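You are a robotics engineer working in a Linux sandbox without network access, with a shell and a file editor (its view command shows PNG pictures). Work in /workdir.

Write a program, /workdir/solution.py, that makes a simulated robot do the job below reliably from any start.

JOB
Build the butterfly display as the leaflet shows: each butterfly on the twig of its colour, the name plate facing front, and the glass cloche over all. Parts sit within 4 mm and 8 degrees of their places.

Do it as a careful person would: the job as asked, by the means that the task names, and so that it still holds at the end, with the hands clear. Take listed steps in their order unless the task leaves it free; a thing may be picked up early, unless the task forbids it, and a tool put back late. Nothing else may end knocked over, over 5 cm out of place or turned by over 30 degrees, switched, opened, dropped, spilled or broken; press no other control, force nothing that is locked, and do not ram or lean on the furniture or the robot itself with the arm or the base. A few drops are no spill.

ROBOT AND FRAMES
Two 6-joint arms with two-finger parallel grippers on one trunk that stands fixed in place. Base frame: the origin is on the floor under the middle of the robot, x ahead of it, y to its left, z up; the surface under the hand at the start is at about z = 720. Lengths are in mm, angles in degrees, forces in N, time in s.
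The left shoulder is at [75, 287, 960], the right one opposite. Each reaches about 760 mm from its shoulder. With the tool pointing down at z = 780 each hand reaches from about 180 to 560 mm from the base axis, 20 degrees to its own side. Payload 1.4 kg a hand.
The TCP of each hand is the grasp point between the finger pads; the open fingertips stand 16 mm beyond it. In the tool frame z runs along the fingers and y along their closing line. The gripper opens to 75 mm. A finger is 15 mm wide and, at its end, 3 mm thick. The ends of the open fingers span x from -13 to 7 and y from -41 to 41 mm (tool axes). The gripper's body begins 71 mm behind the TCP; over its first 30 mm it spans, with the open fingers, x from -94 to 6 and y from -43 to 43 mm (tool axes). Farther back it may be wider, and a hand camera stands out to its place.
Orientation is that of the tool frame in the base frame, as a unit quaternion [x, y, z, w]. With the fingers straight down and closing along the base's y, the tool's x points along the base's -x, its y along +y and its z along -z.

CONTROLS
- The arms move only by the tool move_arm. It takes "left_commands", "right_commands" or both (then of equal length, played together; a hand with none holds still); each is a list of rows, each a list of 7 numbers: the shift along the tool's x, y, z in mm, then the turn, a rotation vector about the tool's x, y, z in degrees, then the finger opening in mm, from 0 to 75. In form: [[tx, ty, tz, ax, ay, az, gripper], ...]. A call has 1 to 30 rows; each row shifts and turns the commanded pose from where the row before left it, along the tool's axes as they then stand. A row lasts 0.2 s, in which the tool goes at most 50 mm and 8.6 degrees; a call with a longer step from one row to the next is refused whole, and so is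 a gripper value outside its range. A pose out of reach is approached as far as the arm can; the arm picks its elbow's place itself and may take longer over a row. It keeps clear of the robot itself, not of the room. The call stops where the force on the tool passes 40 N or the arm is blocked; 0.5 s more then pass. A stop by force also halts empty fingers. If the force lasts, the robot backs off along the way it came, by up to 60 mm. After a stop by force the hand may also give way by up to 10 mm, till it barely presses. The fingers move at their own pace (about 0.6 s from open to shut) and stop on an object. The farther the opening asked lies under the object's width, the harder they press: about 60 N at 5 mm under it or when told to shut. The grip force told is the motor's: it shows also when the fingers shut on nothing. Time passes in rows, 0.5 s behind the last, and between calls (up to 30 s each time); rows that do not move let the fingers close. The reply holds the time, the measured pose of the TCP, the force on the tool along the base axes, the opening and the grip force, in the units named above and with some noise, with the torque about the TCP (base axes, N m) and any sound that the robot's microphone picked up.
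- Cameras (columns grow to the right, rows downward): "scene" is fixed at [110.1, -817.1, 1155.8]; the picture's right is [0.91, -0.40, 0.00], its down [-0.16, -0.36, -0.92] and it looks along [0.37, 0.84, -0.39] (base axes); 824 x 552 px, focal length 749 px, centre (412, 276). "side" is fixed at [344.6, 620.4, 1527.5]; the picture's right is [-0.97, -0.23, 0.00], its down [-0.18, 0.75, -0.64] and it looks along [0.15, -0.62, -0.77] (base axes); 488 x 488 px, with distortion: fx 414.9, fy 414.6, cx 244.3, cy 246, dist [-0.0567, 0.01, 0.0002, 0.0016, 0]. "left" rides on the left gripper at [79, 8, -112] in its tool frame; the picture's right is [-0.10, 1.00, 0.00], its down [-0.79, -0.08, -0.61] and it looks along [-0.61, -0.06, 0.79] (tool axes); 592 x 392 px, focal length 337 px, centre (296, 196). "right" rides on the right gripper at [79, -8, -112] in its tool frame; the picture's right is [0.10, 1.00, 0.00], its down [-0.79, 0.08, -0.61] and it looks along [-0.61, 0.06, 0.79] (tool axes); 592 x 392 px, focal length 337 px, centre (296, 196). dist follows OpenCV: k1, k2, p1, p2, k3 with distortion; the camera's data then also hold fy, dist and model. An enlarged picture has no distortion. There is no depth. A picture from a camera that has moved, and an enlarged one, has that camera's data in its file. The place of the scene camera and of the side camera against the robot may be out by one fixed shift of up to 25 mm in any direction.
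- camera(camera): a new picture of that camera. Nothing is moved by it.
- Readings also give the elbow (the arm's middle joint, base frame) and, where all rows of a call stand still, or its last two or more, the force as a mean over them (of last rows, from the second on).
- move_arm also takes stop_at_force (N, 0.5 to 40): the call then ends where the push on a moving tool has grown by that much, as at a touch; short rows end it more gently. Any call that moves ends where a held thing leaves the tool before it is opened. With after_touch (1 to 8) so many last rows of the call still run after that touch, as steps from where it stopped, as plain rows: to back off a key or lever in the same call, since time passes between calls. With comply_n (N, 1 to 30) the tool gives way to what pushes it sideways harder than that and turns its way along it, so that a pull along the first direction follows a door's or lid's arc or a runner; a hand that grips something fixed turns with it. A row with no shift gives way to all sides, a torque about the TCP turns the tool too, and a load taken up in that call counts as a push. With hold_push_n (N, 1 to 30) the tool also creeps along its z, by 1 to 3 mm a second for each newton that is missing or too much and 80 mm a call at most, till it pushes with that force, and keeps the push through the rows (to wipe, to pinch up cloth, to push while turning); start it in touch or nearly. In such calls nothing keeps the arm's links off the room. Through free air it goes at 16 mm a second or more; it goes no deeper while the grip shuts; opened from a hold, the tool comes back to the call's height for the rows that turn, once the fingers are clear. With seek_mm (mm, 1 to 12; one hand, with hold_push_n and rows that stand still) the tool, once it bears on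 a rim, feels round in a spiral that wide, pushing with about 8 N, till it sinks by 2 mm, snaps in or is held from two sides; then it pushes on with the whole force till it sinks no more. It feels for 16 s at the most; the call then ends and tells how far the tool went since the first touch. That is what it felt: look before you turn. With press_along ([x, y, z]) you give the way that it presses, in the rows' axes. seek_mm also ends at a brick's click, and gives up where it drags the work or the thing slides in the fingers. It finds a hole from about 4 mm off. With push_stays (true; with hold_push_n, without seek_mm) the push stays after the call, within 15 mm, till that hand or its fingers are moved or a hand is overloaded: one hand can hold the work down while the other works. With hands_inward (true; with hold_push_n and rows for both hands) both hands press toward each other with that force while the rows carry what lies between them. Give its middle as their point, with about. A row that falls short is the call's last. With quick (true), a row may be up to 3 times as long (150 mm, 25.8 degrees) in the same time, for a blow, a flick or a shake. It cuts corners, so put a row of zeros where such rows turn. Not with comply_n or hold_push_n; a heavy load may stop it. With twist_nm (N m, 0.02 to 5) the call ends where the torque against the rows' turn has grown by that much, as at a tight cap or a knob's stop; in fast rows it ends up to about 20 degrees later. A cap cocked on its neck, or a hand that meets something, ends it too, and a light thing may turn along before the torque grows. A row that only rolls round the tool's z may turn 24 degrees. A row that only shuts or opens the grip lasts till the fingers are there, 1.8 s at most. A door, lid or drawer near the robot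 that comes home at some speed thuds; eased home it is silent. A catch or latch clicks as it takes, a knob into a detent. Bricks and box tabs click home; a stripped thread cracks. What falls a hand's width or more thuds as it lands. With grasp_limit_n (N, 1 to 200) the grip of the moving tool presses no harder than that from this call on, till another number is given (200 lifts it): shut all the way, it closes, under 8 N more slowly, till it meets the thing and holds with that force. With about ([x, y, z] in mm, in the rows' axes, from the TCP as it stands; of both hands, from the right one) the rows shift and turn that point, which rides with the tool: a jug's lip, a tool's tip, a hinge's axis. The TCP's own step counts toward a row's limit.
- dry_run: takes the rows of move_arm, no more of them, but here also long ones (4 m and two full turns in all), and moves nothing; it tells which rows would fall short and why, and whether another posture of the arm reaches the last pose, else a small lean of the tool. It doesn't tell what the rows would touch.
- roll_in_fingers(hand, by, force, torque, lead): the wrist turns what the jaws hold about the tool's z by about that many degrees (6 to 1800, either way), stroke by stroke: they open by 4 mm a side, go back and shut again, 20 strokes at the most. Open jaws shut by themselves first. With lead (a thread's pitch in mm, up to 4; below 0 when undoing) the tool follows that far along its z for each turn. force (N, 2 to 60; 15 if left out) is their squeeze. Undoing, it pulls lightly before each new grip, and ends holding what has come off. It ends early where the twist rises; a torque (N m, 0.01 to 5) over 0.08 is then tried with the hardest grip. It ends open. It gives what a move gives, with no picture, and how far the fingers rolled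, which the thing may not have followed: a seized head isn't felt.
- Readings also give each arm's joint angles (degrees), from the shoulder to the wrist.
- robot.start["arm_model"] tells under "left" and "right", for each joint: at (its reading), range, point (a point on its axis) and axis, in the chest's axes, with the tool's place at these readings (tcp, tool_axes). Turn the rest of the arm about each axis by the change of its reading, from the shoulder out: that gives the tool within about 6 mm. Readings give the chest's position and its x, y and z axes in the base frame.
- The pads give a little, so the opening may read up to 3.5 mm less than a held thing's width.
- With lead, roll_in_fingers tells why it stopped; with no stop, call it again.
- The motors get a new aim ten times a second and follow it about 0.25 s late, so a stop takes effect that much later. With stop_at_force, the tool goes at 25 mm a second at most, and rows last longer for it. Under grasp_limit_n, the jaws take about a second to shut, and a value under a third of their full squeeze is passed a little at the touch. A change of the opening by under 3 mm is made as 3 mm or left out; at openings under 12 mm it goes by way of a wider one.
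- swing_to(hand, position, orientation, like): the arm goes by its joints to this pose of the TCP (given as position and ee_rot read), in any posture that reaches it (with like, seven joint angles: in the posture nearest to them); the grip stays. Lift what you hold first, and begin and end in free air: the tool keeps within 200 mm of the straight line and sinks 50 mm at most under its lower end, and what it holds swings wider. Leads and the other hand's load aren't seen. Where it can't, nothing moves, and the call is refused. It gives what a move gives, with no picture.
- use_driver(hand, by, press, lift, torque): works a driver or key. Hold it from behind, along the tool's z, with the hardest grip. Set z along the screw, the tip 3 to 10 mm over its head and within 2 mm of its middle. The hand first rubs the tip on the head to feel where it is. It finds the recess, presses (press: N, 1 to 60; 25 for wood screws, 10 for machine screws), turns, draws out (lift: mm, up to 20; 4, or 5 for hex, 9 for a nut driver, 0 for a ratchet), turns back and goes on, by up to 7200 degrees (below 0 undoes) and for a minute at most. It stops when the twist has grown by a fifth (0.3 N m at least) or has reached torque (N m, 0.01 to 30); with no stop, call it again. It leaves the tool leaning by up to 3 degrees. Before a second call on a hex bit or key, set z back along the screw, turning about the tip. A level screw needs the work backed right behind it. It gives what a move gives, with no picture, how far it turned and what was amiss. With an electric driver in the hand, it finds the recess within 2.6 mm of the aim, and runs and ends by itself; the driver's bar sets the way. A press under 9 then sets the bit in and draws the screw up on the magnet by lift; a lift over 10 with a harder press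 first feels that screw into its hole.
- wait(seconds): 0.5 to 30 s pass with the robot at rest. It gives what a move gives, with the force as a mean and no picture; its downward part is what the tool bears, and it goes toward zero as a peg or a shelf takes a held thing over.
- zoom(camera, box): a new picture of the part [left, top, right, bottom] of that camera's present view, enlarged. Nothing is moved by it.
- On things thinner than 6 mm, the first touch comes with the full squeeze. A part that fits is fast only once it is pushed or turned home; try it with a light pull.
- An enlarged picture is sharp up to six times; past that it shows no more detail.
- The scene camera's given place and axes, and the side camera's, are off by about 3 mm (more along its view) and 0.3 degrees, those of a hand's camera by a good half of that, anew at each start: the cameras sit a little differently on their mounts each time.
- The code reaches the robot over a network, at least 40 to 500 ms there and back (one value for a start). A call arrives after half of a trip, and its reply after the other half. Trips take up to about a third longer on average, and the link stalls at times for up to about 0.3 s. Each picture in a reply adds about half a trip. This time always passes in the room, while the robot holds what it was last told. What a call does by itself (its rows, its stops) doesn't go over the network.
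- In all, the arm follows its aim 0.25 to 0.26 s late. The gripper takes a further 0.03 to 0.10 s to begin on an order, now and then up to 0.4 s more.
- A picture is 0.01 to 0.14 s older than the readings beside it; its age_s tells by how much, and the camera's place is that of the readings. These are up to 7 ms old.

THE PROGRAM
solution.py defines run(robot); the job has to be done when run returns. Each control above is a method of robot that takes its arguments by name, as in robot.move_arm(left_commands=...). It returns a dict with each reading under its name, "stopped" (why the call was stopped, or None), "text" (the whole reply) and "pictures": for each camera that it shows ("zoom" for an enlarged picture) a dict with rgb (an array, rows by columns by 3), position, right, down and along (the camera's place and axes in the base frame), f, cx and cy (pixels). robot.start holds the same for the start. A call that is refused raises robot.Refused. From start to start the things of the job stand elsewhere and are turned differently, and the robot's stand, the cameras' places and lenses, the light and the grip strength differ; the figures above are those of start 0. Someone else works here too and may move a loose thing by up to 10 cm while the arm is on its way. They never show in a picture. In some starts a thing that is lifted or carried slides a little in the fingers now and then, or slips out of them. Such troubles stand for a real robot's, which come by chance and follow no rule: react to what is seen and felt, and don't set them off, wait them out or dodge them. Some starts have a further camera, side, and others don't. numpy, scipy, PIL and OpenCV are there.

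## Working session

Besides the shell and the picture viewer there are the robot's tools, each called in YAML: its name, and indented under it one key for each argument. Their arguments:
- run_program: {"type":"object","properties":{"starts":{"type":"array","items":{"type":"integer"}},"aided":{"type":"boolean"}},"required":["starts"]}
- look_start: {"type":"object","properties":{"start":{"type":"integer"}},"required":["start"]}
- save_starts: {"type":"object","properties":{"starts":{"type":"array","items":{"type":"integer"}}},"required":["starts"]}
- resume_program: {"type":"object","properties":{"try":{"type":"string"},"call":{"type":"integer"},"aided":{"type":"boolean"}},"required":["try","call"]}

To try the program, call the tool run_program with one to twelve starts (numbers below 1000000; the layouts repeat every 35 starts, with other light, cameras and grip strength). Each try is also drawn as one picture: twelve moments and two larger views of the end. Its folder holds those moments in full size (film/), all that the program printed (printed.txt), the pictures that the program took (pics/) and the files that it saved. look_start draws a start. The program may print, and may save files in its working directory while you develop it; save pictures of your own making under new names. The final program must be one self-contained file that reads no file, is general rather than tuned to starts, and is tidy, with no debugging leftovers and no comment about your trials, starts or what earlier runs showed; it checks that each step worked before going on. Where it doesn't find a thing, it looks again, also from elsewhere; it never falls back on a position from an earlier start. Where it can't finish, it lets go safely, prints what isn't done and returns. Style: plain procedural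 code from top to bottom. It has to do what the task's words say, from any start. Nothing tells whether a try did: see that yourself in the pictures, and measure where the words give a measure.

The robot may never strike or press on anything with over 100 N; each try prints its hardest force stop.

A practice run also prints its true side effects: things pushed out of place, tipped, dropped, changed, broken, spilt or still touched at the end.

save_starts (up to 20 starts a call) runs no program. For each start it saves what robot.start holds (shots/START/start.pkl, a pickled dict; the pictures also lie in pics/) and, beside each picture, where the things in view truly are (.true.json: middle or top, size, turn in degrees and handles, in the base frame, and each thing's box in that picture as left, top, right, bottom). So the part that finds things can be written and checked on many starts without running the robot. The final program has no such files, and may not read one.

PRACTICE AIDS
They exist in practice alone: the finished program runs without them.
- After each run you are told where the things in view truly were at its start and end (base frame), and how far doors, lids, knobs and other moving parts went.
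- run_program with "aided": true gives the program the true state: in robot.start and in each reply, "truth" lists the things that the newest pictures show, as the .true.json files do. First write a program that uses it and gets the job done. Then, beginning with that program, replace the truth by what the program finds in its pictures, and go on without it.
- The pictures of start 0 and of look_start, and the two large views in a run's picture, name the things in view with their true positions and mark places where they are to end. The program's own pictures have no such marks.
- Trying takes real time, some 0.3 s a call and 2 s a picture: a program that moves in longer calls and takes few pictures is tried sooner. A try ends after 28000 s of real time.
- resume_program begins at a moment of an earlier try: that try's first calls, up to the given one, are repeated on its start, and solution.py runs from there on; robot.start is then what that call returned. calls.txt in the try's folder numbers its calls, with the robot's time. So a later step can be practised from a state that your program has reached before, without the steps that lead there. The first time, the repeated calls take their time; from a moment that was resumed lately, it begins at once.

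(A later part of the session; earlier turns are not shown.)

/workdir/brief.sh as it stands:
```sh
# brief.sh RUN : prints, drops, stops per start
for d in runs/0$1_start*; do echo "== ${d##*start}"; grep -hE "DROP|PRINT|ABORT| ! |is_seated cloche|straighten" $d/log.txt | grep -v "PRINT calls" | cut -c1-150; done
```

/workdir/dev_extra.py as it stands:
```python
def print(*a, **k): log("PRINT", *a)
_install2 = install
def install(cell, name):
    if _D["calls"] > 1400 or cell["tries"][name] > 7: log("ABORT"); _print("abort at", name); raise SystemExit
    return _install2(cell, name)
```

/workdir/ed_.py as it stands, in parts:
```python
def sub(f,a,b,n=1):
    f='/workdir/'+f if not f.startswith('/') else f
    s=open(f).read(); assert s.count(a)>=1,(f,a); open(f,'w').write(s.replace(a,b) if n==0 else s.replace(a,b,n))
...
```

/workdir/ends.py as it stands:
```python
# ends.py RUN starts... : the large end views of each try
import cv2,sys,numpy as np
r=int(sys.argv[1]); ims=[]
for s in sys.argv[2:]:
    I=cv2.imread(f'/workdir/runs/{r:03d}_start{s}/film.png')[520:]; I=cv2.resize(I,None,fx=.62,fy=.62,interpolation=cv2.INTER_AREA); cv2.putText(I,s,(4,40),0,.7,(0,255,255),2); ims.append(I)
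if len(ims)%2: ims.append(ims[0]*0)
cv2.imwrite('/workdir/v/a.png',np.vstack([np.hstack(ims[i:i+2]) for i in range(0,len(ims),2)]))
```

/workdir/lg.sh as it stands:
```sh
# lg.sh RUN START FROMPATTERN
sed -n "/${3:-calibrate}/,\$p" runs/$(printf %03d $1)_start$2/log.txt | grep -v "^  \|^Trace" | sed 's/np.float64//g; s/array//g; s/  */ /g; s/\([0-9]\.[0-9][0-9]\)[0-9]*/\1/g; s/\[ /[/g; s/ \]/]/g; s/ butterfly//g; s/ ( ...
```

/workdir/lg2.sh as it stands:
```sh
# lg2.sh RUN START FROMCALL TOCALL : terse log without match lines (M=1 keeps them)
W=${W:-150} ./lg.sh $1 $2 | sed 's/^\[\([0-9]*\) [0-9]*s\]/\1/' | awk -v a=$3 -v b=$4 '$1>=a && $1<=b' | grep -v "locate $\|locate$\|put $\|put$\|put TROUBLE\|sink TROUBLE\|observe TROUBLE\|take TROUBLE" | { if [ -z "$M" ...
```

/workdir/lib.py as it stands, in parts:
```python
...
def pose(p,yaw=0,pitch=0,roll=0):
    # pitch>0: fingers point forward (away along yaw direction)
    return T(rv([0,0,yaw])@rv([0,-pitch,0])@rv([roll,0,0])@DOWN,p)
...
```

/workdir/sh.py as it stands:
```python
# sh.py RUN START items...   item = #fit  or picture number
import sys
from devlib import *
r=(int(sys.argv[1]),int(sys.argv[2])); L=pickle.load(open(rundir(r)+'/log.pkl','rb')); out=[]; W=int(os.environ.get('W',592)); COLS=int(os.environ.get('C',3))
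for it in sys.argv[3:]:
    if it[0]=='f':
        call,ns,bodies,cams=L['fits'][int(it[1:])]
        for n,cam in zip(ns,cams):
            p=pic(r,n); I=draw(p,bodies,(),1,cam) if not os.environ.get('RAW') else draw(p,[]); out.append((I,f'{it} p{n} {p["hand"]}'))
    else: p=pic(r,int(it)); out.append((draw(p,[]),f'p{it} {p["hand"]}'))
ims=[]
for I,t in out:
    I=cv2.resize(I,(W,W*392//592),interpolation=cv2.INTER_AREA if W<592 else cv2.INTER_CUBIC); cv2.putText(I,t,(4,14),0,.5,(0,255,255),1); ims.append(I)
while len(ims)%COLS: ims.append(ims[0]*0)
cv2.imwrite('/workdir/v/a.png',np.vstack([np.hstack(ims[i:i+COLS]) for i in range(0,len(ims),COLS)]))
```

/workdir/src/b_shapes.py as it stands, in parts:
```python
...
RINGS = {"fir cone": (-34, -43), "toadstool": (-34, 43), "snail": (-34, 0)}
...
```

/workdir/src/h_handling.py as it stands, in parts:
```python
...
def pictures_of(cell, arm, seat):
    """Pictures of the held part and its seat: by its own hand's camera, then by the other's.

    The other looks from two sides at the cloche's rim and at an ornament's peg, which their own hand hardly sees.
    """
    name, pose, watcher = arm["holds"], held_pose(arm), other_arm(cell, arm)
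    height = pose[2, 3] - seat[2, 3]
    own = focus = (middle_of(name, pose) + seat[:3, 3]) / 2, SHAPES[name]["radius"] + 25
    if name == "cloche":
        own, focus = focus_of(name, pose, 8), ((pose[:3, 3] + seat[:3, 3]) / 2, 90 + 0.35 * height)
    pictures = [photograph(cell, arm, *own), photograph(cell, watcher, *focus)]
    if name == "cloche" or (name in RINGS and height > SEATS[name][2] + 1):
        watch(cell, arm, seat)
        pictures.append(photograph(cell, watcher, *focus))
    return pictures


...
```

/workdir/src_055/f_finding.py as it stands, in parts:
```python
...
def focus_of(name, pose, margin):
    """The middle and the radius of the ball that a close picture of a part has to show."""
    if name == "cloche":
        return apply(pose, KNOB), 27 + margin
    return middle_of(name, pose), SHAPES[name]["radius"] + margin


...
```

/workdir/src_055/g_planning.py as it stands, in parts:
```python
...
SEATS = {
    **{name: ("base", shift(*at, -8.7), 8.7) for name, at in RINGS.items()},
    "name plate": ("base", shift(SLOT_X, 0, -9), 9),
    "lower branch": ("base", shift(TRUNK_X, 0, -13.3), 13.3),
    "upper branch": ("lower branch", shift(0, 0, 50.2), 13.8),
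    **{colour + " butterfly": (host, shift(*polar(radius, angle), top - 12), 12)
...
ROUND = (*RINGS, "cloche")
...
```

```bash
cd /workdir && export OMP_NUM_THREADS=1; ./brief.sh 56; python3 ends.py 56 357 287 385 389 398 404
```

```text
== 287
[766 1054s] is_seated cloche False [ 57.8 351.2 -26.8  -0.    0.1  -0. ] (0.0s)
[772 1066s] is_seated cloche False [ 55.2 349.8 -25.7  -0.    0.1  -0. ] (0.0s)
[853 1180s] is_seated cloche True [-0.8 -1.1  0.3  0.  -0.   0. ] (0.0s)
[855 1187s] PRINT The display is complete.
== 357
[118 230s] PRINT fir cone: it does not go in; trying again
[781 1262s] is_seated cloche False [ 58.8 348.6 -26.7   0.1   0.3  -0. ] (0.0s)
[786 1269s] is_seated cloche False [ 55.8 348.  -26.    0.1   0.3  -0. ] (0.0s)
[869 1402s] is_seated cloche True [-2.2 -1.6  0.3  0.  -0.   0. ] (0.0s)
[871 1410s] PRINT The display is complete.
== 385
[195 286s]    ! left stopped in row 6 (left hand): the held thing left the tool; the commanded pose is now the measured one ['heard: thud']
[195 286s] PRINT toadstool: it is not in the fingers
[222 329s] PRINT toadstool: the left hand met something
[708 943s] straighten  (20.7s)
[745 993s] PRINT purple butterfly: it does not go in; trying again
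[764 1014s] PRINT purple butterfly: it does not go in; trying again
[894 1181s] is_seated cloche False [ 56.9 350.6 -27.7   0.2   0.2  -0. ] (0.0s)
[898 1186s] is_seated cloche False [ 56.4 348.  -26.6   0.2   0.2  -0. ] (0.0s)
[1017 1340s] is_seated cloche True [ 0.5 -2.  -0.3  0.   0.   0. ] (0.0s)
[1019 1345s] PRINT The display is complete.
== 389
[783 1105s] is_seated cloche False [ 43.7 324.1 -28.4   0.3   0.3  -0. ] (0.0s)
[787 1110s] is_seated cloche False [ 41.9 321.7 -27.    0.3   0.3  -0. ] (0.0s)
[883 1231s] is_seated cloche True [-0.  -1.7  0.2  0.  -0.   0. ] (0.0s)
[885 1238s] PRINT The display is complete.
== 398
[171 349s] PRINT snail: it has turned in the fingers; trying again
[568 1045s] PRINT upper branch: it does not go in; trying again
[713 1274s] straighten  (41.1s)
[847 1505s] is_seated cloche False [ 55.6 349.5 -29.   -0.1   0.3   0. ] (0.0s)
[851 1512s] is_seated cloche False [ 54.1 348.1 -27.7  -0.1   0.3   0. ] (0.0s)
[930 1649s] is_seated cloche True [ 0.1 -0.3  0.   0.   0.   0. ] (0.0s)
[932 1658s] PRINT The display is complete.
== 404
[483 691s] PRINT orange butterfly: it does not go in; trying again
[803 1120s] is_seated cloche False [ 56.9 350.3 -28.8   0.1   0.3   0. ] (0.0s)
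[809 1131s] is_seated cloche False [ 56.  348.4 -27.7   0.1   0.3   0. ] (0.0s)
[881 1234s] is_seated cloche True [ 0.7 -1.5  0.1  0.   0.   0. ] (0.0s)
[883 1241s] PRINT The display is complete.
```

View /workdir/v/a.png

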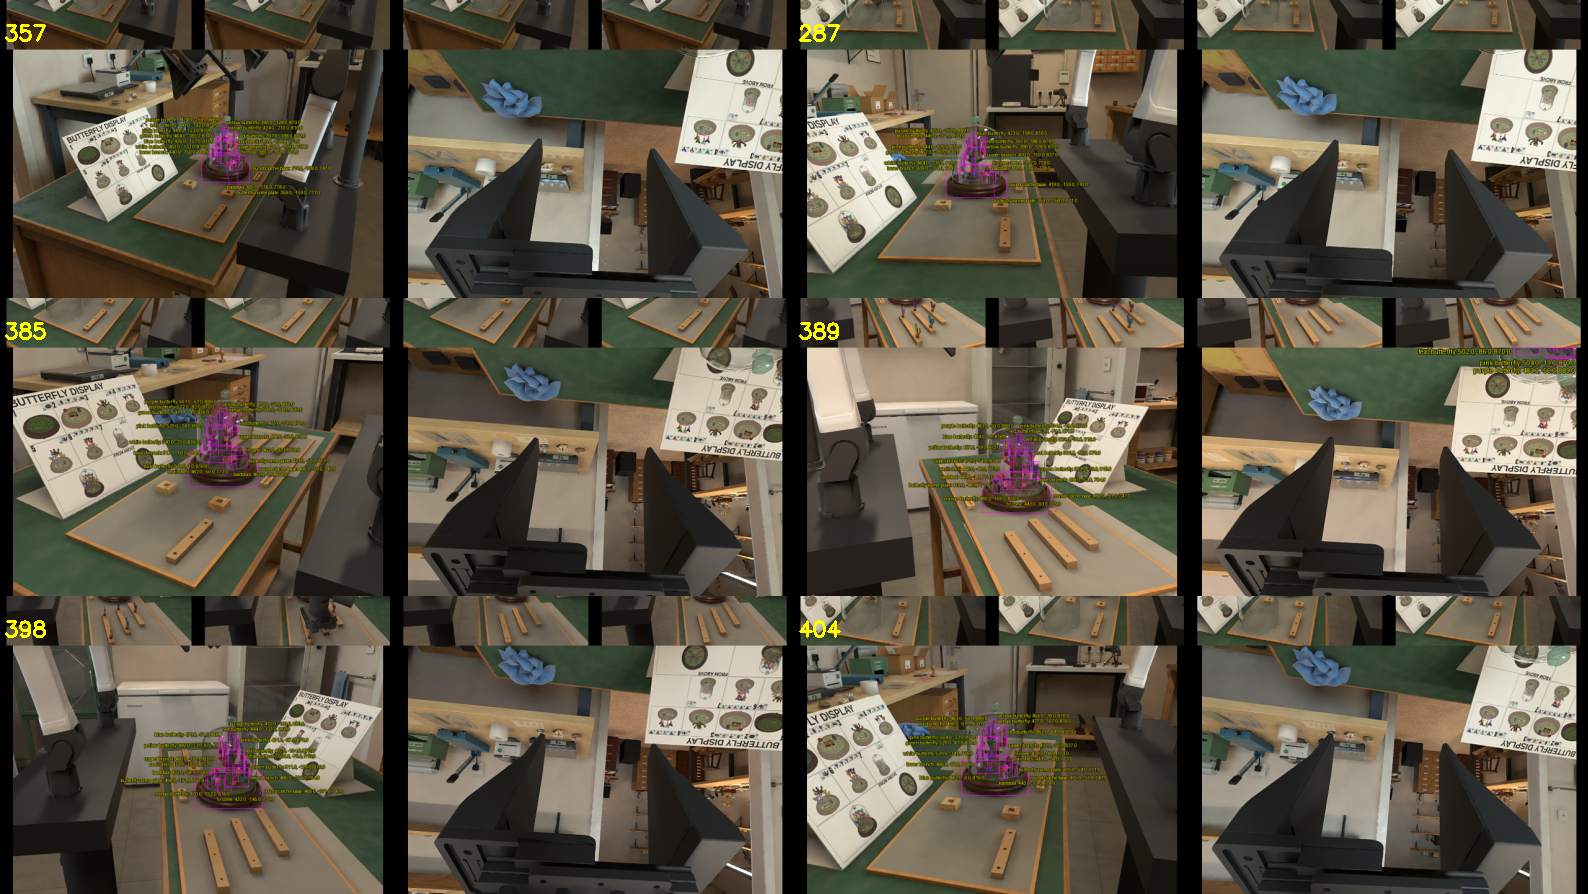

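```bash
cd /workdir && export OMP_NUM_THREADS=1 && W=170 ./lg2.sh 56 385 160 262 | grep -v "registered\|fit_held" | head -70; echo; W=170 ./lg2.sh 56 357 77 150 | grep -v "registered" | head -40
```

```text
163 #37 base s0.90 tilt 0.0 yaw 0.0
163 off [0.4 -0.7 2.5 -0.1 -0.5 0.6]
166 #39 base s0.92 tilt 0.0 yaw 0.0
166 off [-0. -0.7 0.4 -2. 0.3 0.5]
166 sink [-0.3 -0.3 0.2]
171 #41 base s0.92 tilt 0.0 yaw 0.0
171 is_seated snail True [-0.1 -0.5 0.4 -1.1 0. -49.8]
171 ===== toadstool
177 is_seated toadstool False [-100.9 400.5 -27.1 0. 0. -132.7]
181 plan toadstool merit 1 left [-1 1 30] y130 p20
187 is_seated toadstool False [-100. 401. -27.6 0. 0.2 -132.6]
192 take width 23.2
195 ! left stopped in row 6 (left hand): the held thing left the tool; the commanded pose is now the measured one ['heard: thud']
195 PRINT toadstool: it is not in the fingers
195 ===== toadstool
201 guesses toadstool [0.78 0.72 0.53 0.48 0.48] (([-125., 361., -26.]), 'tilt 75')
207 is_seated toadstool False [-88.9 298.8 -22.5 -62.2 55.3 79.7]
211 plan toadstool merit -39 left [3 0 32] y-10 p60
215 is_seated toadstool False [-89. 300. -23.2 -62.1 54.8 79.7]
222 PRINT toadstool: the left hand met something
222 ===== toadstool
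228 is_seated toadstool False [-88.8 299. -22.3 -62.5 55.2 78.8]
232 plan toadstool merit -43 left [2 -1 31] y-20 p50
238 is_seated toadstool False [-88.9 299.9 -23.1 -62.4 54.4 79.1]
245 take width 23.2
254 #55 base s0.95 tilt 0.0 yaw 0.0
254 off [-2.3 -1.3 17.8 -0.6 1.3 -0.3]
262 #57 base s0.95 tilt 0.0 yaw 0.0
262 off [1.3 -0.7 13.8 0.1 0.7 1.3]

79 guesses lower branch [0.82 0.82 0.82 0.82 0.82] (([-68., 191., -1.]), 'tilt 0')
79 guesses upper branch [0.84 0.84 0.84 0.83 0.76] (([22., 207., -2.]), 'tilt 0')
79 guesses name plate [0.55 0.52 0.34 0.27 0.26 0.15] (([-140., 10., -7.]), 'tilt 128')
79 guesses green [0.68 0.68 0.67 0.57 0.34 0.09 0.09 0.08 0.07 0.05] (([55., -140., -4.]), 'tilt 0')
79 guesses white [0.69 0.15 0.14 0.14 0.12] (([-96., -304., -2.]), 'tilt 0')
79 guesses orange [0.58 0.58 0.57 0.57 0.3 0.28 0.28 0.27 0.27 0.27 0.26 0.09 0.09 0.08 0.07] (([54., -290., -3.]), 'tilt 0')
79 guesses blue [0.6 0.6 0.6 0.6 0.6 0.42 0.42 0.41 0.35 0.31 0.31 0.1 0.09 0.08 0.08] (([-21., -260., -2.]), 'tilt 2')
79 guesses purple [0.65 0.64 0.64 0.64 0.64 0.34 0.32 0.32 0.31 0.3 0.29 0.09 0.09 0.08 0.08] (([-21., -185., -3.]), 'tilt 0')
79 guesses teal [0.61 0.61 0.61 0.61 0.58 0.58 0.45 0.42 0.31 0.29 0.26 0.11 0.09 0.08 0.08] (([-21., -335., -2.]), 'tilt 1')
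79 guesses pink [0.75 0.11 0.09 0.08 0.08] (([-96., -229., -2.]), 'tilt 1')
79 guesses red [0.59 0.55 0.54 0.54 0.3 0.29 0.29 0.29 0.28 0.23 0.19 0.09 0.09 0.09 0.09] (([53., -215., -2.]), 'tilt 1')
79 guesses yellow [0.68 0.67 0.67 0.66 0.66 0.37 0.3 0.26 0.13 0.11 0.1 0.09 0.09 0.08 0.08] (([-96., -379., -1.]), 'tilt 1')
79 guesses toadstool [0.74 0.74 0.71 0.56 0.47] (([-138., 406., -16.]), 'tilt 12')
79 guesses snail [0.81 0.8 0.79 0.75 0.74] (([-73., 482., -27.]), 'tilt 4')
79 guesses fir cone [0.87 0.86 0.6 0.51 0.52] (([-142., 288., -15.]), 'tilt 4')
79 ===== fir cone
85 is_seated fir cone False [-108.3 331.5 -25.9 0. 0. -162.7]
89 plan fir cone merit 1 right [0 0 20] y140 p0
94 is_seated fir cone False [-108.6 330.3 -25.9 -0.2 -0.2 -162.6]
97 take width 19.4
106 #5 base s0.98 tilt 0.0 yaw 0.0
106 fit_held #6 s0.67 d[-0. 0.9 -2.6 0.4 1.6 0.3]
106 off [-0.4 0.2 18.4 0.6 1.5 -0.]
111 #7 base s0.95 tilt 0.0 yaw 0.0
111 fit_held #8 s0.64 d[-0.1 0.4 -0.5 0.4 -0.2 -0.5]
111 off [-1.3 -0.4 12.6 0.1 -0.4 -0.6]
117 #9 base s0.87 tilt 0.0 yaw 0.0
117 fit_held #10 s0.63 d[3. -2.7 6.8 -1.1 0.3 -0.4]
117 off [3.4 -2. 9.5 -1. 0.1 -0.8]
118 PRINT fir cone: it does not go in; trying again
120 plan fir cone merit 1 right [0 0 21] y140 p-1
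127 #11 base s0.95 tilt 0.0 yaw 0.0
127 fit_held #12 s0.63 d[0.1 -0.5 0.3 0.7 0.2 -0.5]
127 off [0.7 -0.2 21. 0.7 -0.3 -0.5]
132 #13 base s0.94 tilt 0.0 yaw 0.0
132 fit_held #14 s0.59 d[0.3 0.1 -0.2 -0.5 -0.4 0.2]
132 off [-0.9 -1. 12.8 -0.5 -0.1 0.5]
139 #15 base s0.92 tilt 0.0 yaw 0.0
139 fit_held #16 s0.71 d[-0.2 0.1 0.7 1. 0.5 -0.1]
139 off [0.1 0.4 4.7 0.4 0.6 0.4]
```

```bash
cd /workdir && export OMP_NUM_THREADS=1 && W=110 ./lg2.sh 50 357 100 240 | grep "fit_held\|PRINT\| off" | awk '{printf "%s | ", $0} /PRINT/{print ""}' | cut -c1-420; W=170 ./lg2.sh 56 357 200 330 | grep "plate" | head -12; W=400 C=4 python3 sh.py 56 357 f10 f16 f8
```

```text
105 fit_held #6 s0.84 d[0.4 1.9 -0.4 1.3 -1.2 -0.2] | 105 off [-1.1 -0.1 21. 1.8 -1. -0.1] | 108 fit_held #8 s0.74 d[0.6 0.3 0.9 2.1 -2.5 -1.8] | 108 off [1.9 0. 14.1 2. -2.9 -1.9] | 111 fit_held #10 s0.74 d[0.5 0.1 0.1 -0.1 0.6 0.1] | 111 off [0.3 0.1 14. -0.1 0.7 -0.] | 124 PRINT fir cone: it does not go in; trying again | 
131 fit_held #12 s0.77 d[-1.4 -0.2 -0.9 -0.1 0.9 -0.] | 131 off [-1. 1.1 19. -0. 0.8 0.] | 135 fit_held #14 s0.78 d[1.4 0.2 1.6 -0.1 -0.3 0.] | 135 off [0.8 -0.4 14.4 0.3 -0.2 0.1] | 138 fit_held #16 s0.73 d[-0.3 -0.1 -0.6 0.3 -1.2 0.1] | 138 off [0.3 -0.2 12.7 0.4 -1.4 0.2] | 148 PRINT fir cone: it does not go in; trying again | 
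155 fit_held #18 s0.78 d[-0.6 0.5 0. 0.7 2.1 0.2] | 155 off [-0.2 0.5 19.8 1. 2.2 0.2] | 159 fit_held #20 s0.81 d[0.6 -0. 0.1 -0.3 -1.6 0.1] | 159 off [-0.4 -0.3 13.4 -0.2 -1.7 0.2] | 161 fit_held #22 s0.77 d[-0.1 0.1 -0.1 0.4 0.2 0.1] | 161 off [-0.5 -0.3 13.3 0.2 -1.4 0.4] | 173 PRINT fir cone: it does not go in; trying again | 
180 fit_held #24 s0.79 d[-0.2 0.1 0.4 0. 1.2 0.1] | 180 off [0.3 0.8 21.9 0.1 1.1 0.] | 184 fit_held #26 s0.76 d[1.2 -0.3 0.8 -0.4 -0.6 -0.1] | 184 off [0.2 -0.6 13.6 -0.3 -0.4 0.2] | 186 fit_held #28 s0.78 d[-0.6 -0.1 -0.8 0.1 -0. 0.1] | 186 off [-0.4 -0.7 12.9 -0.2 -0.5 0.3] | 201 PRINT fir cone: it does not go in; trying again | 
208 fit_held #30 s0.78 d[-0.4 0.5 0.2 0.9 0.7 0.3] | 208 off [-0.8 0.5 20.4 1. 0.9 0.5] | 213 fit_held #32 s0.69 d[0.8 -0.4 0.7 -0.6 -1.1 0.] | 213 off [1.7 0.4 13.9 -0.3 -1.2 -0.1] | 217 fit_held #34 s0.73 d[-0.6 -0.1 -0.7 -0. 0.1 0.1] | 217 off [-0.6 -0.4 12.7 -0.1 0.1 0.] | 219 fit_held #36 s0.75 d[-0.3 -0.1 -0.7 0.2 -0.6 -0.9] | 219 off [-0.9 -0.4 11.9 0. -0.5 -0.9] | 229 PRINT fir cone: it does not go in; trying
250 ===== name plate
255 guesses name plate [0.65] (([-140., -1., -16.]), 'tilt 1')
255 is_seated name plate False [-79.9 -1.1 -21.3 -1.4 -0.4 0.9]
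255 plan name plate merit -3 right [0 0 19] y90 p0
259 is_seated name plate False [-80. -2.2 -19.9 -1.4 0.3 -0.1]
286 is_seated name plate True [0. 0.3 0.1 0.2 -0.7 0.]
297 is_seated name plate True [-0.4 0.8 0.2 -0.1 1. -0.3]
```

View /workdir/v/a.png

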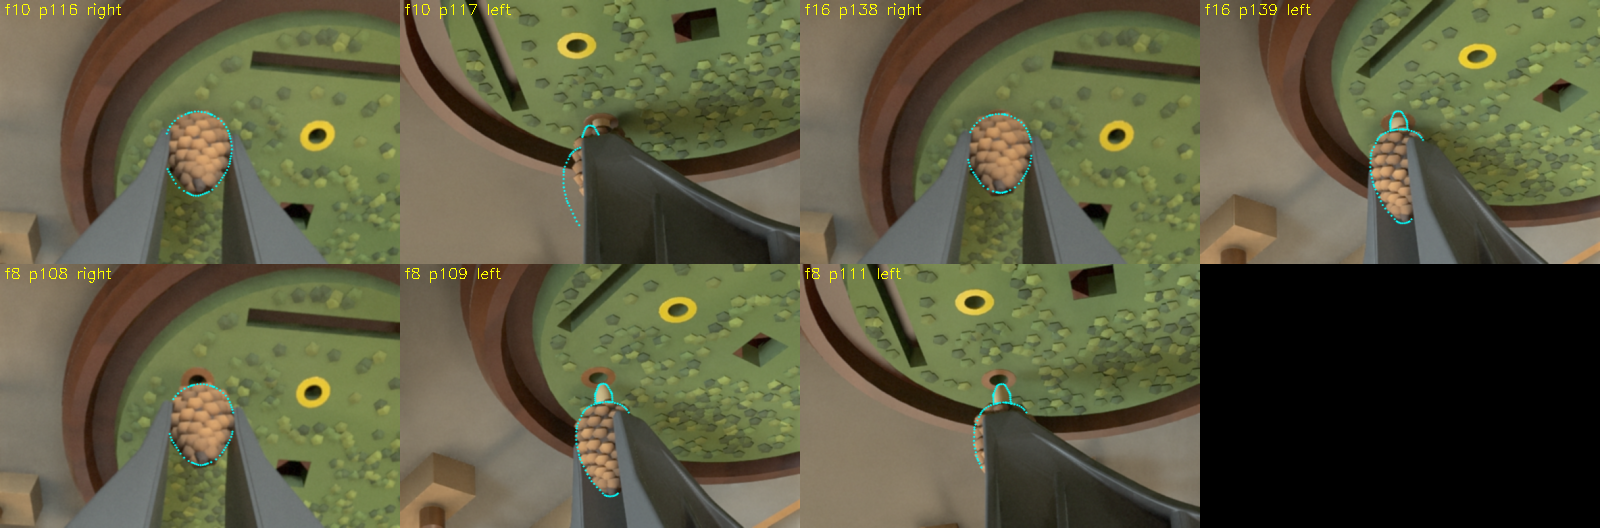

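```bash
cd /workdir && export OMP_NUM_THREADS=1 && grep -n "^ROUND\|ROUND =" src/*.py | cut -c1-160; python3 - <<'EOF'
from ed_ import *
sub(H,'''    height = pose[2, 3] - seat[2, 3]
    own = focus''','''    own = focus''')
sub(H,'''        own, focus = focus_of(name, pose, 8), ((pose[:3, 3] + seat[:3, 3]) / 2, 90 + 0.35 * height)
''','''        own, focus = focus_of(name, pose, 8), ((pose + seat)[:3, 3] / 2, 90 + 0.35 * (pose - seat)[2, 3])
''')
sub(H,'''if name == "cloche" or (name in RINGS and height > SEATS[name][2] + 1):''','if name in ROUND:')
EOF
python3 mvs.py 56 385 213 223 | cut -c1-200; python3 mvs.py 56 385 238 246 | cut -c1-200; cat src/d_motion.py | sed -n 1,150p
```

```text
src/g_planning.py:58:ROUND = (*RINGS, "cloche")
214 l 6 cmd [-133.8  381.     4.2] at [-133.3  380.6    4.8] z [ 0.19 -0.25 -0.95] lag [ 0.   0.2 -0.2  0.3  0.2  0. ] j [ 22  27 131  16 -16 -69] F [-1  0  1] w 39.1 
216 l 4 cmd [-128.4  380.3   -6.2] at [-129.5  379.4   -4.6] z [ 0.18 -0.25 -0.95] lag [ 0.   0.3 -0.  -0.6  0.1 -0.1] j [ 22  29 131  15 -16 -70] F [-1  1  1] w 39.1 
217 l 3 cmd [-128.7  379.9   -5.4] at [-129.7  379.5   -6. ] z [ 0.2  -0.25 -0.95] lag [-0.2 -0.2 -0.  -0.1  0.4 -0.3] j [ 22  29 132  13 -16 -70] F [ 1  1 -1] w 39.1 
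218 l 4 cmd [-129.3  377.4  -15. ] at [-127.8  378.5   -9.3] z [ 0.2  -0.24 -0.95] lag [-0.2  1.2 -0.2 -0.3  0.4 -0.3] j [ 21  30 132  12 -16 -70] F [-2  0  4] w 39.1 
219 l 3 cmd [-129.9  376.5  -17.8] at [-126.2  377.6   -9.7] z [ 0.21 -0.25 -0.95] lag [-0.4  1.4  0.1 -0.5  0.9 -0.3] j [ 21  30 132  11 -17 -70] F [-2  1  6] w 39.1 
220 l 3 cmd [-130.5  376.8  -19.7] at [-125.8  377.6   -9.6] z [ 0.2  -0.25 -0.95] lag [-0.5  1.6  0.2 -0.8  1.4 -0.3] j [ 21  30 131  12 -17 -70] F [-3  1  7] w 38.9 
221 l 3 cmd [-134.   376.5  -22.8] at [-125.2  377.4  -10.2] z [ 0.22 -0.25 -0.94] lag [-0.5  1.8  0.5 -0.5  2.  -0. ] j [ 22  30 132  11 -17 -70] F [-3  1  9] w 38.9 
222 l 4 cmd [-127.3  380.8   -3.9] at [-129.6  377.7   -5.4] z [ 0.2  -0.26 -0.95] lag [ 0.  -0.5 -0.1 -0.2  0.8  0. ] j [ 22  29 131  13 -17 -70] F [0 0 0] w 39.1 
223 l 11 cmd [-195.4  317.5  148.1] at [-197.1  316.2  147.4] z [ 0.19  0.14 -0.97] lag [ 0.1  0.1 -0.2 -0.2  0.3  0.5] j [ -8  -7 126  50  11 -43] F [3 0 0] w 39.1 
239 l 4 cmd [-131.9  383.1   -9.8] at [-133.1  381.3   -8.8] z [ 0.32 -0.41 -0.86] lag [ 0.1  0.2 -0.1 -0.5  0.2 -0.1] j [ 28  34 133   7 -29 -58] F [0 0 0] w 39.1 
240 l 3 cmd [-127.3  381.2  -14.4] at [-128.6  380.5  -11.7] z [ 0.33 -0.41 -0.85] lag [-0.2  0.5 -0.3 -0.4  0.4 -0.2] j [ 28  35 133   5 -30 -59] F [-1  1  3] w 39.1 
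241 l 3 cmd [-130.2  378.8  -16.6] at [-128.   379.4  -11.7] z [ 0.34 -0.41 -0.85] lag [-0.3  0.8 -0.2  0.1  0.8  0.1] j [ 27  35 133   4 -30 -60] F [-1  2  3] w 39.1 
242 l 3 cmd [-131.7  378.2  -18.1] at [-128.1  379.3  -11.8] z [ 0.34 -0.41 -0.85] lag [-0.4  0.9 -0.3  0.4  1.2  0.5] j [ 27  35 133   4 -30 -59] F [-1  1  4] w 39.1 
243 l 3 cmd [-133.2  377.9  -19.9] at [-128.   378.9  -11.9] z [ 0.34 -0.41 -0.85] lag [-0.3  1.1  0.1  0.   1.4  0.4] j [ 27  35 133   4 -30 -59] F [-1  1  5] w 39.1 
244 l 3 cmd [-134.5  377.7  -21.1] at [-127.7  378.6  -12.1] z [ 0.33 -0.41 -0.85] lag [-0.4  1.   0.3  0.1  1.9  0.4] j [ 27  35 133   5 -30 -59] F [-1  1  4] w 38.9 
245 l 2 cmd [-134.5  377.7  -21.1] at [-128.7  376.5  -11. ] z [ 0.34 -0.42 -0.85] lag [-0.2  1.2 -0.   0.1  2.2  0.1] j [ 27  35 133   5 -30 -59] F [-1  2  5] w 23.2 
246 l 5 cmd [-132.3  378.9   -2.2] at [-132.7  377.3   -2.2] z [ 0.31 -0.4  -0.86] lag [ 0.1  0.  -0.3  0.4  0.3  0.2] j [ 27  32 133   8 -28 -59] F [ 0  0 -1] w 23.2 


# ------------------------------------------------------------------ motion

REST = np.array([0.0, -8.0, 78.0, 70.0, 0.0, 0.0])
# about how many mm the hand goes for each degree of a joint
LEVERS = (8, 7, 6, 4, 3, 2)
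OPEN, ARMS_APART, BLOCKED, FIRM_TOUCH = 75.0, 30.0, 12.0, 17.0


def reading_of(reply, hand):
    return frame(Rotation.from_quat(reply[hand + "_ee_rot"]).as_matrix(), reply[hand + "_position"])


def camera_of(shot):
    return frame(np.array([shot["right"], shot["down"], shot["along"]]).T, shot["position"])


def new_arm(start, hand):
    reading, shot = reading_of(start, hand), start["pictures"][hand]
    lens = inv(reading) @ camera_of(shot)
    return dict(hand=hand, command=reading, joints=joints_for(hand, reading), play=0.0,
                offsets=np.zeros(6), lead=np.zeros(2), mount=shift(0, 0, -MOSS_HEIGHT), lens=lens, camera=lens,
                f=shot["f"], centre=np.array([shot["cx"], shot["cy"]]), size=np.array(shot["rgb"].shape[1::-1]),
                balance=255 * ROOM_RGB / shot["rgb"].mean(axis=(0, 1)), opening=OPEN, width=start[hand + "_width"],
                holds=None, held=None, drift=np.zeros(3), gripped=0.0, load=0.0, pushes=0, stopped=False, force=0.0,
                friction=np.zeros(6), aim=joints_for(hand, reading), watched=np.zeros(3))


def other_arm(cell, arm):
    return cell["arms"][OTHER[arm["hand"]]]


def holder_of(cell, name):
    return next((arm for arm in cell["arms"].values() if arm["holds"] == name), None)


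def tool_of(arm):
    return true_tool(arm, arm["joints"])


def held_pose(arm):
    return tool_of(arm) @ arm["held"]


def command_for(arm, joints):
    """The pose to command so that the motors come to these angles against friction and load."""
    return links(arm["hand"], joints + arm["friction"] - give(arm, joints))[-1]


def set_aim(arm, joints):
    """Notes the angles that the motors are sent to, and to which side friction then holds them back."""
    friction = arm["friction"] + FRICTION_RATE * (joints - arm["aim"])
    arm.update(aim=joints, friction=np.clip(friction, -FRICTION_LAG, FRICTION_LAG))


def forget_lag(arm, share):
    """Takes a share of the arm's lag for an error in the record of what it was told."""
    arm["aim"] = arm["aim"] + share * (arm["joints"] - arm["aim"])
    arm["command"] = command_for(arm, arm["aim"])


def send(cell, arm, poses, speed=1.0, **options):
    """Commands a run of poses in the robot's frame, and notes the readings and whether the call was stopped."""
    rows = []
    for pose in poses:
        step = inv(arm["command"]) @ pose
        count = int(max(norm(step[:3, 3]) / 48, norm(turn_of(step)) / 8.3) / speed) + 1
        for index in range(count):
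            row = inv(between(np.eye(4), step, index / count)) @ between(np.eye(4), step, (index + 1) / count)
            rows.append([*map(float, row[:3, 3]), *map(float, turn_of(row)), float(arm["opening"])])
        arm["command"] = pose
    fell_short = False
    for first in range(0, len(rows), 30):
        reply = cell["robot"].move_arm(**{arm["hand"] + "_commands": rows[first:first + 30]}, **options)
        for hand, each in cell["arms"].items():
            joints = joints_for(hand, reading_of(reply, hand))
            play = np.clip(each["play"] + each["joints"][0] - joints[0], -FIRST_JOINT_PLAY, FIRST_JOINT_PLAY)
            each.update(joints=joints, play=play, width=reply[hand + "_width"])
        fell_short = fell_short or "out of reach" in reply["text"]
        if reply["stopped"]:
            break
    lag = inv(command_for(arm, arm["joints"])) @ arm["command"]
    if reply["stopped"]:
        arm.update(command=reading_of(reply, arm["hand"]), aim=arm["joints"], friction=np.zeros(6))
    elif fell_short and (norm(lag[:3, 3]) > 10 or norm(turn_of(lag)) > 2):
        forget_lag(arm, 1.0)
    arm.update(stopped=bool(reply["stopped"]), force=norm(np.array(reply[arm["hand"] + "_contact_force"])))


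def set_fingers(cell, arm, opening, **options):
    arm["opening"] = opening
    send(cell, arm, [arm["command"]] * 2, **options)


def drive(cell, arm, joints, speed):
    """Sends the motors straight to these angles, or as near as they can go, and lets the arm come to rest."""
    if np.isnan(joints).any():
        raise Trouble("a pose is out of the %s arm's reach" % arm["hand"])
    set_aim(arm, np.clip(joints, JOINT_LOW, JOINT_HIGH))
    send(cell, arm, [command_for(arm, arm["aim"])] * 3, speed)


def lag_of(arm):
    """How far the tool stays behind its aim; a load hides that."""
    return norm((true_tool(arm, arm["aim"]) - tool_of(arm))[:3, 3]) * (not arm["load"])


def nudge(cell, arm, pose, share=1.0, speed=0.3):
    """Moves straight by a share of the way from where the tool is to a pose."""
    drive(cell, arm, arm["aim"] + share * (motor_joints(arm, pose) - arm["joints"]), speed)


def miss_of(arm, pose):
    """The way that the tool, or the foot of a part that it holds, has to go to a pose, and the angle."""
    tool, foot = tool_of(arm), arm["held"][:3, 3] if arm["holds"] else np.zeros(3)
    return apply(pose, foot) - apply(tool, foot), norm(turn_of(inv(tool) @ pose))


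def approach(cell, arm, pose, share=1.0, speed=0.17):
    """Nudges the tool toward a pose; a turn too small for the wrist to make is left out."""
    way, angle = miss_of(arm, pose)
    nudge(cell, arm, pose if angle > 0.8 else shift(way) @ tool_of(arm), share, speed)


def settle(cell, arm, pose, within=0.8, tries=5):
    """Nudges the tool until the readings put it at a pose; if something holds it up, it notes where and goes back."""
    start = arm["aim"]
    for index in range(tries):
        way, angle = miss_of(arm, pose)
        if norm(way) < within and angle < within + 0.5:
            break
        approach(cell, arm, pose, 1.0 if index == 0 else 0.8)
        if arm["stopped"] or lag_of(arm) > (BLOCKED / 2 if arm["force"] > FIRM_TOUCH else BLOCKED):
            tips = [sheet((-7, side * arm["width"] / 2, 17), (14, 0, 0), (0, side * 6, 0), 3) for side in FINGERS]
            cell["bumps"] += [apply(tool_of(arm), tip) for tip in tips if not arm["holds"]]
            drive(cell, arm, start, 0.3)
            raise Trouble("the %s hand met something" % arm["hand"])


def sheet(corner, across, up, spacing=14):
    """Points over a parallelogram."""
    u, v = (np.linspace(0, 1, int(norm(np.array(side)) / spacing) + 2) for side in (across, up))
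    return (np.array(corner) + u[:, None, None] * np.array(across) + v[:, None] * np.array(up)).reshape(-1, 3)


BODY = np.concatenate([sheet((160, -485, 825), (0, 970, 0), (0, 0, 70)),
                       sheet((100, -485, 895), (0, 970, 0), (60, 0, 0))]
                      + [ring(radius, height, at, 16) for height in (930, 960, 990, 1020)
                         for radius, at in ((70, (0, 0)), (45, SHOULDER["left"]), (45, SHOULDER["right"]))])
```

```bash
cd /workdir && python3 build.py && rm -rf src_056 && cp -r src src_056
```

```text
2538 lines
```

run_program:
  starts: [421,435,434,438,444,425]

```text
start 421: the program ran to its end; ended at 1323 s after 961 calls; force stops 0; side effects: none; picture: runs/057_start421/film.png
truly, at the start (base frame, mm): round cloche base middle [523.0, -104.0, 747.0], turned -89.0 degrees; lower branch middle [529.0, 69.0, 748.0], turned -95.0 degrees; blue butterfly middle [506.0, -364.0, 763.0], turned -89.0 degrees; orange butterfly middle [582.0, -393.0, 763.0], turned -89.0 degrees; white butterfly middle [432.0, -410.0, 763.0], turned -89.0 degrees; green butterfly middle [580.0, -243.0, 763.0], turned -89.0 degrees; upper branch middle [637.0, 86.0, 764.0], turned 137.0 degrees; yellow butterfly middle [433.0, -485.0, 763.0], turned -89.0 degrees; red butterfly middle [581.0, -318.0, 763.0], turned -89.0 degrees; pink butterfly middle [431.0, -335.0, 763.0], turned -89.0 degrees; teal butterfly middle [507.0, -439.0, 763.0], turned -89.0 degrees; purple butterfly middle [505.0, -289.0, 763.0], turned -89.0 degrees; snail shell middle [448.0, 162.0, 744.0], turned 126.0 degrees; toadstool middle [375.0, 246.0, 750.0], turned 94.0 degrees; fir cone middle [374.0, 309.0, 751.0], turned -114.0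 degrees; butterfly name plate middle [383.0, -106.0, 748.0], turned -89.0 degrees
truly, at the end (base frame, mm): round cloche base middle [523.0, -104.0, 747.0], turned -89.0 degrees; lower branch middle [543.0, -104.0, 784.0], turned -91.0 degrees; blue butterfly middle [528.0, -50.0, 816.0], turned -92.0 degrees; orange butterfly middle [527.0, -154.0, 816.0], turned -91.0 degrees; white butterfly middle [568.0, -77.0, 816.0], turned -91.0 degrees; green butterfly middle [569.0, -129.0, 816.0], turned -89.0 degrees; upper branch middle [524.0, -104.0, 837.0], turned -89.0 degrees; yellow butterfly middle [501.0, -74.0, 870.0], turned -87.0 degrees; red butterfly middle [502.0, -132.0, 870.0], turned -90.0 degrees; pink butterfly middle [549.0, -68.0, 870.0], turned -89.0 degrees; teal butterfly middle [549.0, -136.0, 870.0], turned -88.0 degrees; purple butterfly middle [528.0, -105.0, 889.0], turned -89.0 degrees; snail shell middle [489.0, -105.0, 773.0], turned 117.0 degrees; toadstool middle [489.0, -62.0, 778.0], turned 120.0 degrees; fir cone middle [490.0, -147.0, 779.0], turned -76.0 degrees; butterfly name plate middle [463.0, -104.0, 771.0], turned -89.0 degrees

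start 435: the program ran to its end; ended at 1701 s after 1094 calls; force stops 0; side effects: none; picture: runs/057_start435/film.png
truly, at the start (base frame, mm): round cloche base middle [472.0, -100.0, 747.0], turned -90.0 degrees; lower branch middle [417.0, 106.0, 754.0], turned 94.0 degrees; blue butterfly middle [452.0, -360.0, 763.0], turned -90.0 degrees; orange butterfly middle [527.0, -390.0, 763.0], turned -90.0 degrees; white butterfly middle [377.0, -405.0, 763.0], turned -90.0 degrees; green butterfly middle [527.0, -240.0, 763.0], turned -90.0 degrees; upper branch middle [312.0, 103.0, 764.0], turned 95.0 degrees; yellow butterfly middle [377.0, -480.0, 763.0], turned -90.0 degrees; red butterfly middle [527.0, -315.0, 763.0], turned -90.0 degrees; pink butterfly middle [377.0, -330.0, 763.0], turned -90.0 degrees; teal butterfly middle [452.0, -435.0, 763.0], turned -90.0 degrees; purple butterfly middle [452.0, -285.0, 763.0], turned -90.0 degrees; snail shell middle [335.0, 209.0, 744.0], turned -10.0 degrees; toadstool middle [321.0, 289.0, 750.0], turned -163.0 degrees; fir cone middle [418.0, 231.0, 739.0], turned -75.0 degrees; butterfly name plate middle [332.0, -100.0, 748.0], turned -90.0 degrees
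truly, at the end (base frame, mm): round cloche base middle [528.0, -64.0, 747.0], turned -89.0 degrees; lower branch middle [548.0, -63.0, 784.0], turned -89.0 degrees; blue butterfly middle [533.0, -13.0, 816.0], turned -90.0 degrees; orange butterfly middle [534.0, -116.0, 816.0], turned -90.0 degrees; white butterfly middle [573.0, -37.0, 816.0], turned -90.0 degrees; green butterfly middle [574.0, -87.0, 816.0], turned -88.0 degrees; upper branch middle [529.0, -63.0, 837.0], turned -88.0 degrees; yellow butterfly middle [504.0, -34.0, 870.0], turned -88.0 degrees; red butterfly middle [507.0, -93.0, 870.0], turned -87.0 degrees; pink butterfly middle [550.0, -29.0, 870.0], turned -86.0 degrees; teal butterfly middle [556.0, -95.0, 870.0], turned -89.0 degrees; purple butterfly middle [532.0, -62.0, 889.0], turned -87.0 degrees; snail shell middle [494.0, -65.0, 773.0], turned -53.0 degrees; toadstool middle [493.0, -21.0, 778.0], turned -107.0 degrees; fir cone middle [495.0, -107.0, 779.0], turned -113.0 degrees; butterfly name plate middle [468.0, -65.0, 771.0], turned -88.0 degrees

start 434: the program ran to its end; ended at 1353 s after 929 calls; force stops 0; side effects: none; picture: runs/057_start434/film.png
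truly, at the start (base frame, mm): round cloche base middle [422.0, -100.0, 747.0], turned -90.0 degrees; lower branch middle [353.0, 90.0, 765.0], turned -90.0 degrees; blue butterfly middle [402.0, -360.0, 763.0], turned -90.0 degrees; orange butterfly middle [477.0, -390.0, 763.0], turned -90.0 degrees; white butterfly middle [327.0, -405.0, 763.0], turned -90.0 degrees; green butterfly middle [477.0, -240.0, 763.0], turned -90.0 degrees; upper branch middle [560.0, 96.0, 764.0], turned -104.0 degrees; yellow butterfly middle [327.0, -480.0, 763.0], turned -90.0 degrees; red butterfly middle [477.0, -315.0, 763.0], turned -90.0 degrees; pink butterfly middle [327.0, -330.0, 763.0], turned -90.0 degrees; teal butterfly middle [402.0, -435.0, 763.0], turned -90.0 degrees; purple butterfly middle [402.0, -285.0, 763.0], turned -90.0 degrees; snail shell middle [349.0, 180.0, 744.0], turned -177.0 degrees; toadstool middle [326.0, 427.0, 729.0], turned -167.0 degrees; fir cone middle [274.0, 125.0, 751.0], turned 148.0 degrees; butterfly name plate middle [282.0, -100.0, 748.0], turned -90.0 degrees
truly, at the end (base frame, mm): round cloche base middle [422.0, -100.0, 747.0], turned -90.0 degrees; lower branch middle [442.0, -100.0, 784.0], turned -90.0 degrees; blue butterfly middle [425.0, -49.0, 816.0], turned -90.0 degrees; orange butterfly middle [425.0, -152.0, 816.0], turned -90.0 degrees; white butterfly middle [467.0, -76.0, 816.0], turned -91.0 degrees; green butterfly middle [466.0, -125.0, 816.0], turned -91.0 degrees; upper branch middle [423.0, -100.0, 837.0], turned -89.0 degrees; yellow butterfly middle [397.0, -70.0, 870.0], turned -87.0 degrees; red butterfly middle [399.0, -130.0, 870.0], turned -89.0 degrees; pink butterfly middle [445.0, -66.0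, 870.0], turned -88.0 degrees; teal butterfly middle [448.0, -135.0, 870.0], turned -90.0 degrees; purple butterfly middle [427.0, -100.0, 889.0], turned -88.0 degrees; snail shell middle [388.0, -101.0, 773.0], turned -133.0 degrees; toadstool middle [388.0, -57.0, 778.0], turned -24.0 degrees; fir cone middle [388.0, -143.0, 779.0], turned -4.0 degrees; butterfly name plate middle [363.0, -100.0, 771.0], turned -90.0 degrees

start 438: the program ran to its end; ended at 1456 s after 1072 calls; force stops 0; side effects: none; picture: runs/057_start438/film.png
truly, at the start (base frame, mm): round cloche base middle [563.0, -52.0, 747.0], turned -89.0 degrees; lower branch middle [564.0, 128.0, 759.0], turned -88.0 degrees; blue butterfly middle [547.0, -312.0, 763.0], turned -89.0 degrees; orange butterfly middle [622.0, -341.0, 763.0], turned -89.0 degrees; white butterfly middle [472.0, -358.0, 763.0], turned -89.0 degrees; green butterfly middle [620.0, -191.0, 763.0], turned -89.0 degrees; upper branch middle [397.0, 227.0, 764.0], turned -87.0 degrees; yellow butterfly middle [473.0, -433.0, 763.0], turned -89.0 degrees; red butterfly middle [621.0, -266.0, 763.0], turned -89.0 degrees; pink butterfly middle [471.0, -283.0, 763.0], turned -89.0 degrees; teal butterfly middle [548.0, -387.0, 763.0], turned -89.0 degrees; purple butterfly middle [546.0, -237.0, 763.0], turned -89.0 degrees; snail shell middle [486.0, 306.0, 744.0], turned 79.0 degrees; toadstool middle [572.0, 417.0, 741.0], turned -112.0 degrees; fir cone middle [528.0, 423.0, 742.0], turned -108.0 degrees; butterfly name plate middle [423.0, -54.0, 748.0], turned -89.0 degrees
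truly, at the end (base frame, mm): round cloche base middle [563.0, -52.0, 747.0], turned -89.0 degrees; lower branch middle [584.0, -52.0, 784.0], turned -89.0 degrees; blue butterfly middle [565.0, -1.0, 816.0], turned -88.0 degrees; orange butterfly middle [568.0, -106.0, 816.0], turned -87.0 degrees; white butterfly middle [608.0, -25.0, 816.0], turned -89.0 degrees; green butterfly middle [608.0, -79.0, 816.0], turned -87.0 degrees; upper branch middle [565.0, -53.0, 837.0], turned -88.0 degrees; yellow butterfly middle [541.0, -24.0, 870.0], turned -86.0 degrees; red butterfly middle [543.0, -83.0, 870.0], turned -87.0 degrees; pink butterfly middle [588.0, -18.0, 870.0], turned -85.0 degrees; teal butterfly middle [592.0, -85.0, 870.0], turned -88.0 degrees; purple butterfly middle [567.0, -52.0, 889.0], turned -88.0 degrees; snail shell middle [529.0, -53.0, 773.0], turned 107.0 degrees; toadstool middle [529.0, -10.0, 778.0], turned -85.0 degrees; fir cone middle [530.0, -96.0, 779.0], turned -109.0 degrees; butterfly name plate middle [504.0, -53.0, 771.0], turned -90.0 degrees

start 444: the program ran to its end; ended at 1278 s after 860 calls; force stops 0; side effects: none; picture: runs/057_start444/film.png
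truly, at the start (base frame, mm): round cloche base middle [472.0, -100.0, 747.0], turned -90.0 degrees; lower branch middle [321.0, 47.0, 748.0], turned -175.0 degrees; blue butterfly middle [452.0, -360.0, 763.0], turned -90.0 degrees; orange butterfly middle [527.0, -390.0, 763.0], turned -90.0 degrees; white butterfly middle [377.0, -405.0, 763.0], turned -90.0 degrees; green butterfly middle [527.0, -240.0, 763.0], turned -90.0 degrees; upper branch middle [492.0, 71.0, 754.0], turned 121.0 degrees; yellow butterfly middle [377.0, -480.0, 763.0], turned -90.0 degrees; red butterfly middle [527.0, -315.0, 763.0], turned -90.0 degrees; pink butterfly middle [377.0, -330.0, 763.0], turned -90.0 degrees; teal butterfly middle [452.0, -435.0, 763.0], turned -90.0 degrees; purple butterfly middle [452.0, -285.0, 763.0], turned -90.0 degrees; snail shell middle [324.0, 229.0, 744.0], turned -122.0 degrees; toadstool middle [330.0, 338.0, 750.0], turned -148.0 degrees; fir cone middle [665.0, 131.0, 730.0], turned 90.0 degrees; butterfly name plate middle [332.0, -100.0, 748.0], turned -90.0 degrees
truly, at the end (base frame, mm): round cloche base middle [472.0, -100.0, 747.0], turned -90.0 degrees; lower branch middle [492.0, -100.0, 784.0], turned -90.0 degrees; blue butterfly middle [477.0, -47.0, 816.0], turned -93.0 degrees; orange butterfly middle [475.0, -153.0, 816.0], turned -91.0 degrees; white butterfly middle [516.0, -76.0, 816.0], turned -88.0 degrees; green butterfly middle [518.0, -125.0, 816.0], turned -90.0 degrees; upper branch middle [473.0, -101.0, 837.0], turned -89.0 degrees; yellow butterfly middle [450.0, -70.0, 870.0], turned -91.0 degrees; red butterfly middle [451.0, -131.0, 870.0], turned -89.0 degrees; pink butterfly middle [497.0, -65.0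, 870.0], turned -90.0 degrees; teal butterfly middle [496.0, -134.0, 870.0], turned -90.0 degrees; purple butterfly middle [475.0, -102.0, 889.0], turned -89.0 degrees; snail shell middle [438.0, -100.0, 773.0], turned -45.0 degrees; toadstool middle [438.0, -58.0, 778.0], turned 35.0 degrees; fir cone middle [438.0, -143.0, 779.0], turned 172.0 degrees; butterfly name plate middle [412.0, -101.0, 771.0], turned -90.0 degrees

start 425: the program ran to its end; ended at 1938 s after 1128 calls; force stops 0; side effects: none; picture: runs/057_start425/film.png
truly, at the start (base frame, mm): round cloche base middle [522.0, 0.0, 747.0], turned -90.0 degrees; lower branch middle [453.0, 190.0, 765.0], turned -90.0 degrees; blue butterfly middle [502.0, -260.0, 763.0], turned -90.0 degrees; orange butterfly middle [577.0, -290.0, 763.0], turned -90.0 degrees; white butterfly middle [427.0, -305.0, 763.0], turned -90.0 degrees; green butterfly middle [577.0, -140.0, 763.0], turned -90.0 degrees; upper branch middle [594.0, 180.0, 768.0], turned -90.0 degrees; yellow butterfly middle [427.0, -380.0, 763.0], turned -90.0 degrees; red butterfly middle [577.0, -215.0, 763.0], turned -90.0 degrees; pink butterfly middle [427.0, -230.0, 763.0], turned -90.0 degrees; teal butterfly middle [502.0, -335.0, 763.0], turned -90.0 degrees; purple butterfly middle [502.0, -185.0, 763.0], turned -90.0 degrees; snail shell middle [530.0, 216.0, 744.0], turned -84.0 degrees; toadstool middle [449.0, 378.0, 750.0], turned 149.0 degrees; fir cone middle [478.0, 480.0, 742.0], turned 51.0 degrees; butterfly name plate middle [382.0, 0.0, 748.0], turned -90.0 degrees
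truly, at the end (base frame, mm): round cloche base middle [522.0, 0.0, 747.0], turned -90.0 degrees; lower branch middle [542.0, 1.0, 784.0], turned -88.0 degrees; blue butterfly middle [522.0, 53.0, 816.0], turned -90.0 degrees; orange butterfly middle [528.0, -53.0, 816.0], turned -87.0 degrees; white butterfly middle [567.0, 28.0, 816.0], turned -93.0 degrees; green butterfly middle [569.0, -23.0, 816.0], turned -89.0 degrees; upper branch middle [523.0, 0.0, 837.0], turned -89.0 degrees; yellow butterfly middle [499.0, 30.0, 870.0], turned -89.0 degrees; red butterfly middle [499.0, -28.0, 870.0], turned -87.0 degrees; pink butterfly middle [547.0, 33.0, 870.0], turned -90.0 degrees; teal butterfly middle [548.0, -35.0, 870.0], turned -85.0 degrees; purple butterfly middle [526.0, 2.0, 889.0], turned -90.0 degrees; snail shell middle [488.0, 0.0, 773.0], turned -46.0 degrees; toadstool middle [487.0, 43.0, 778.0], turned 156.0 degrees; fir cone middle [488.0, -43.0, 779.0], turned 35.0 degrees; butterfly name plate middle [462.0, 0.0, 771.0], turned -90.0 degrees
```

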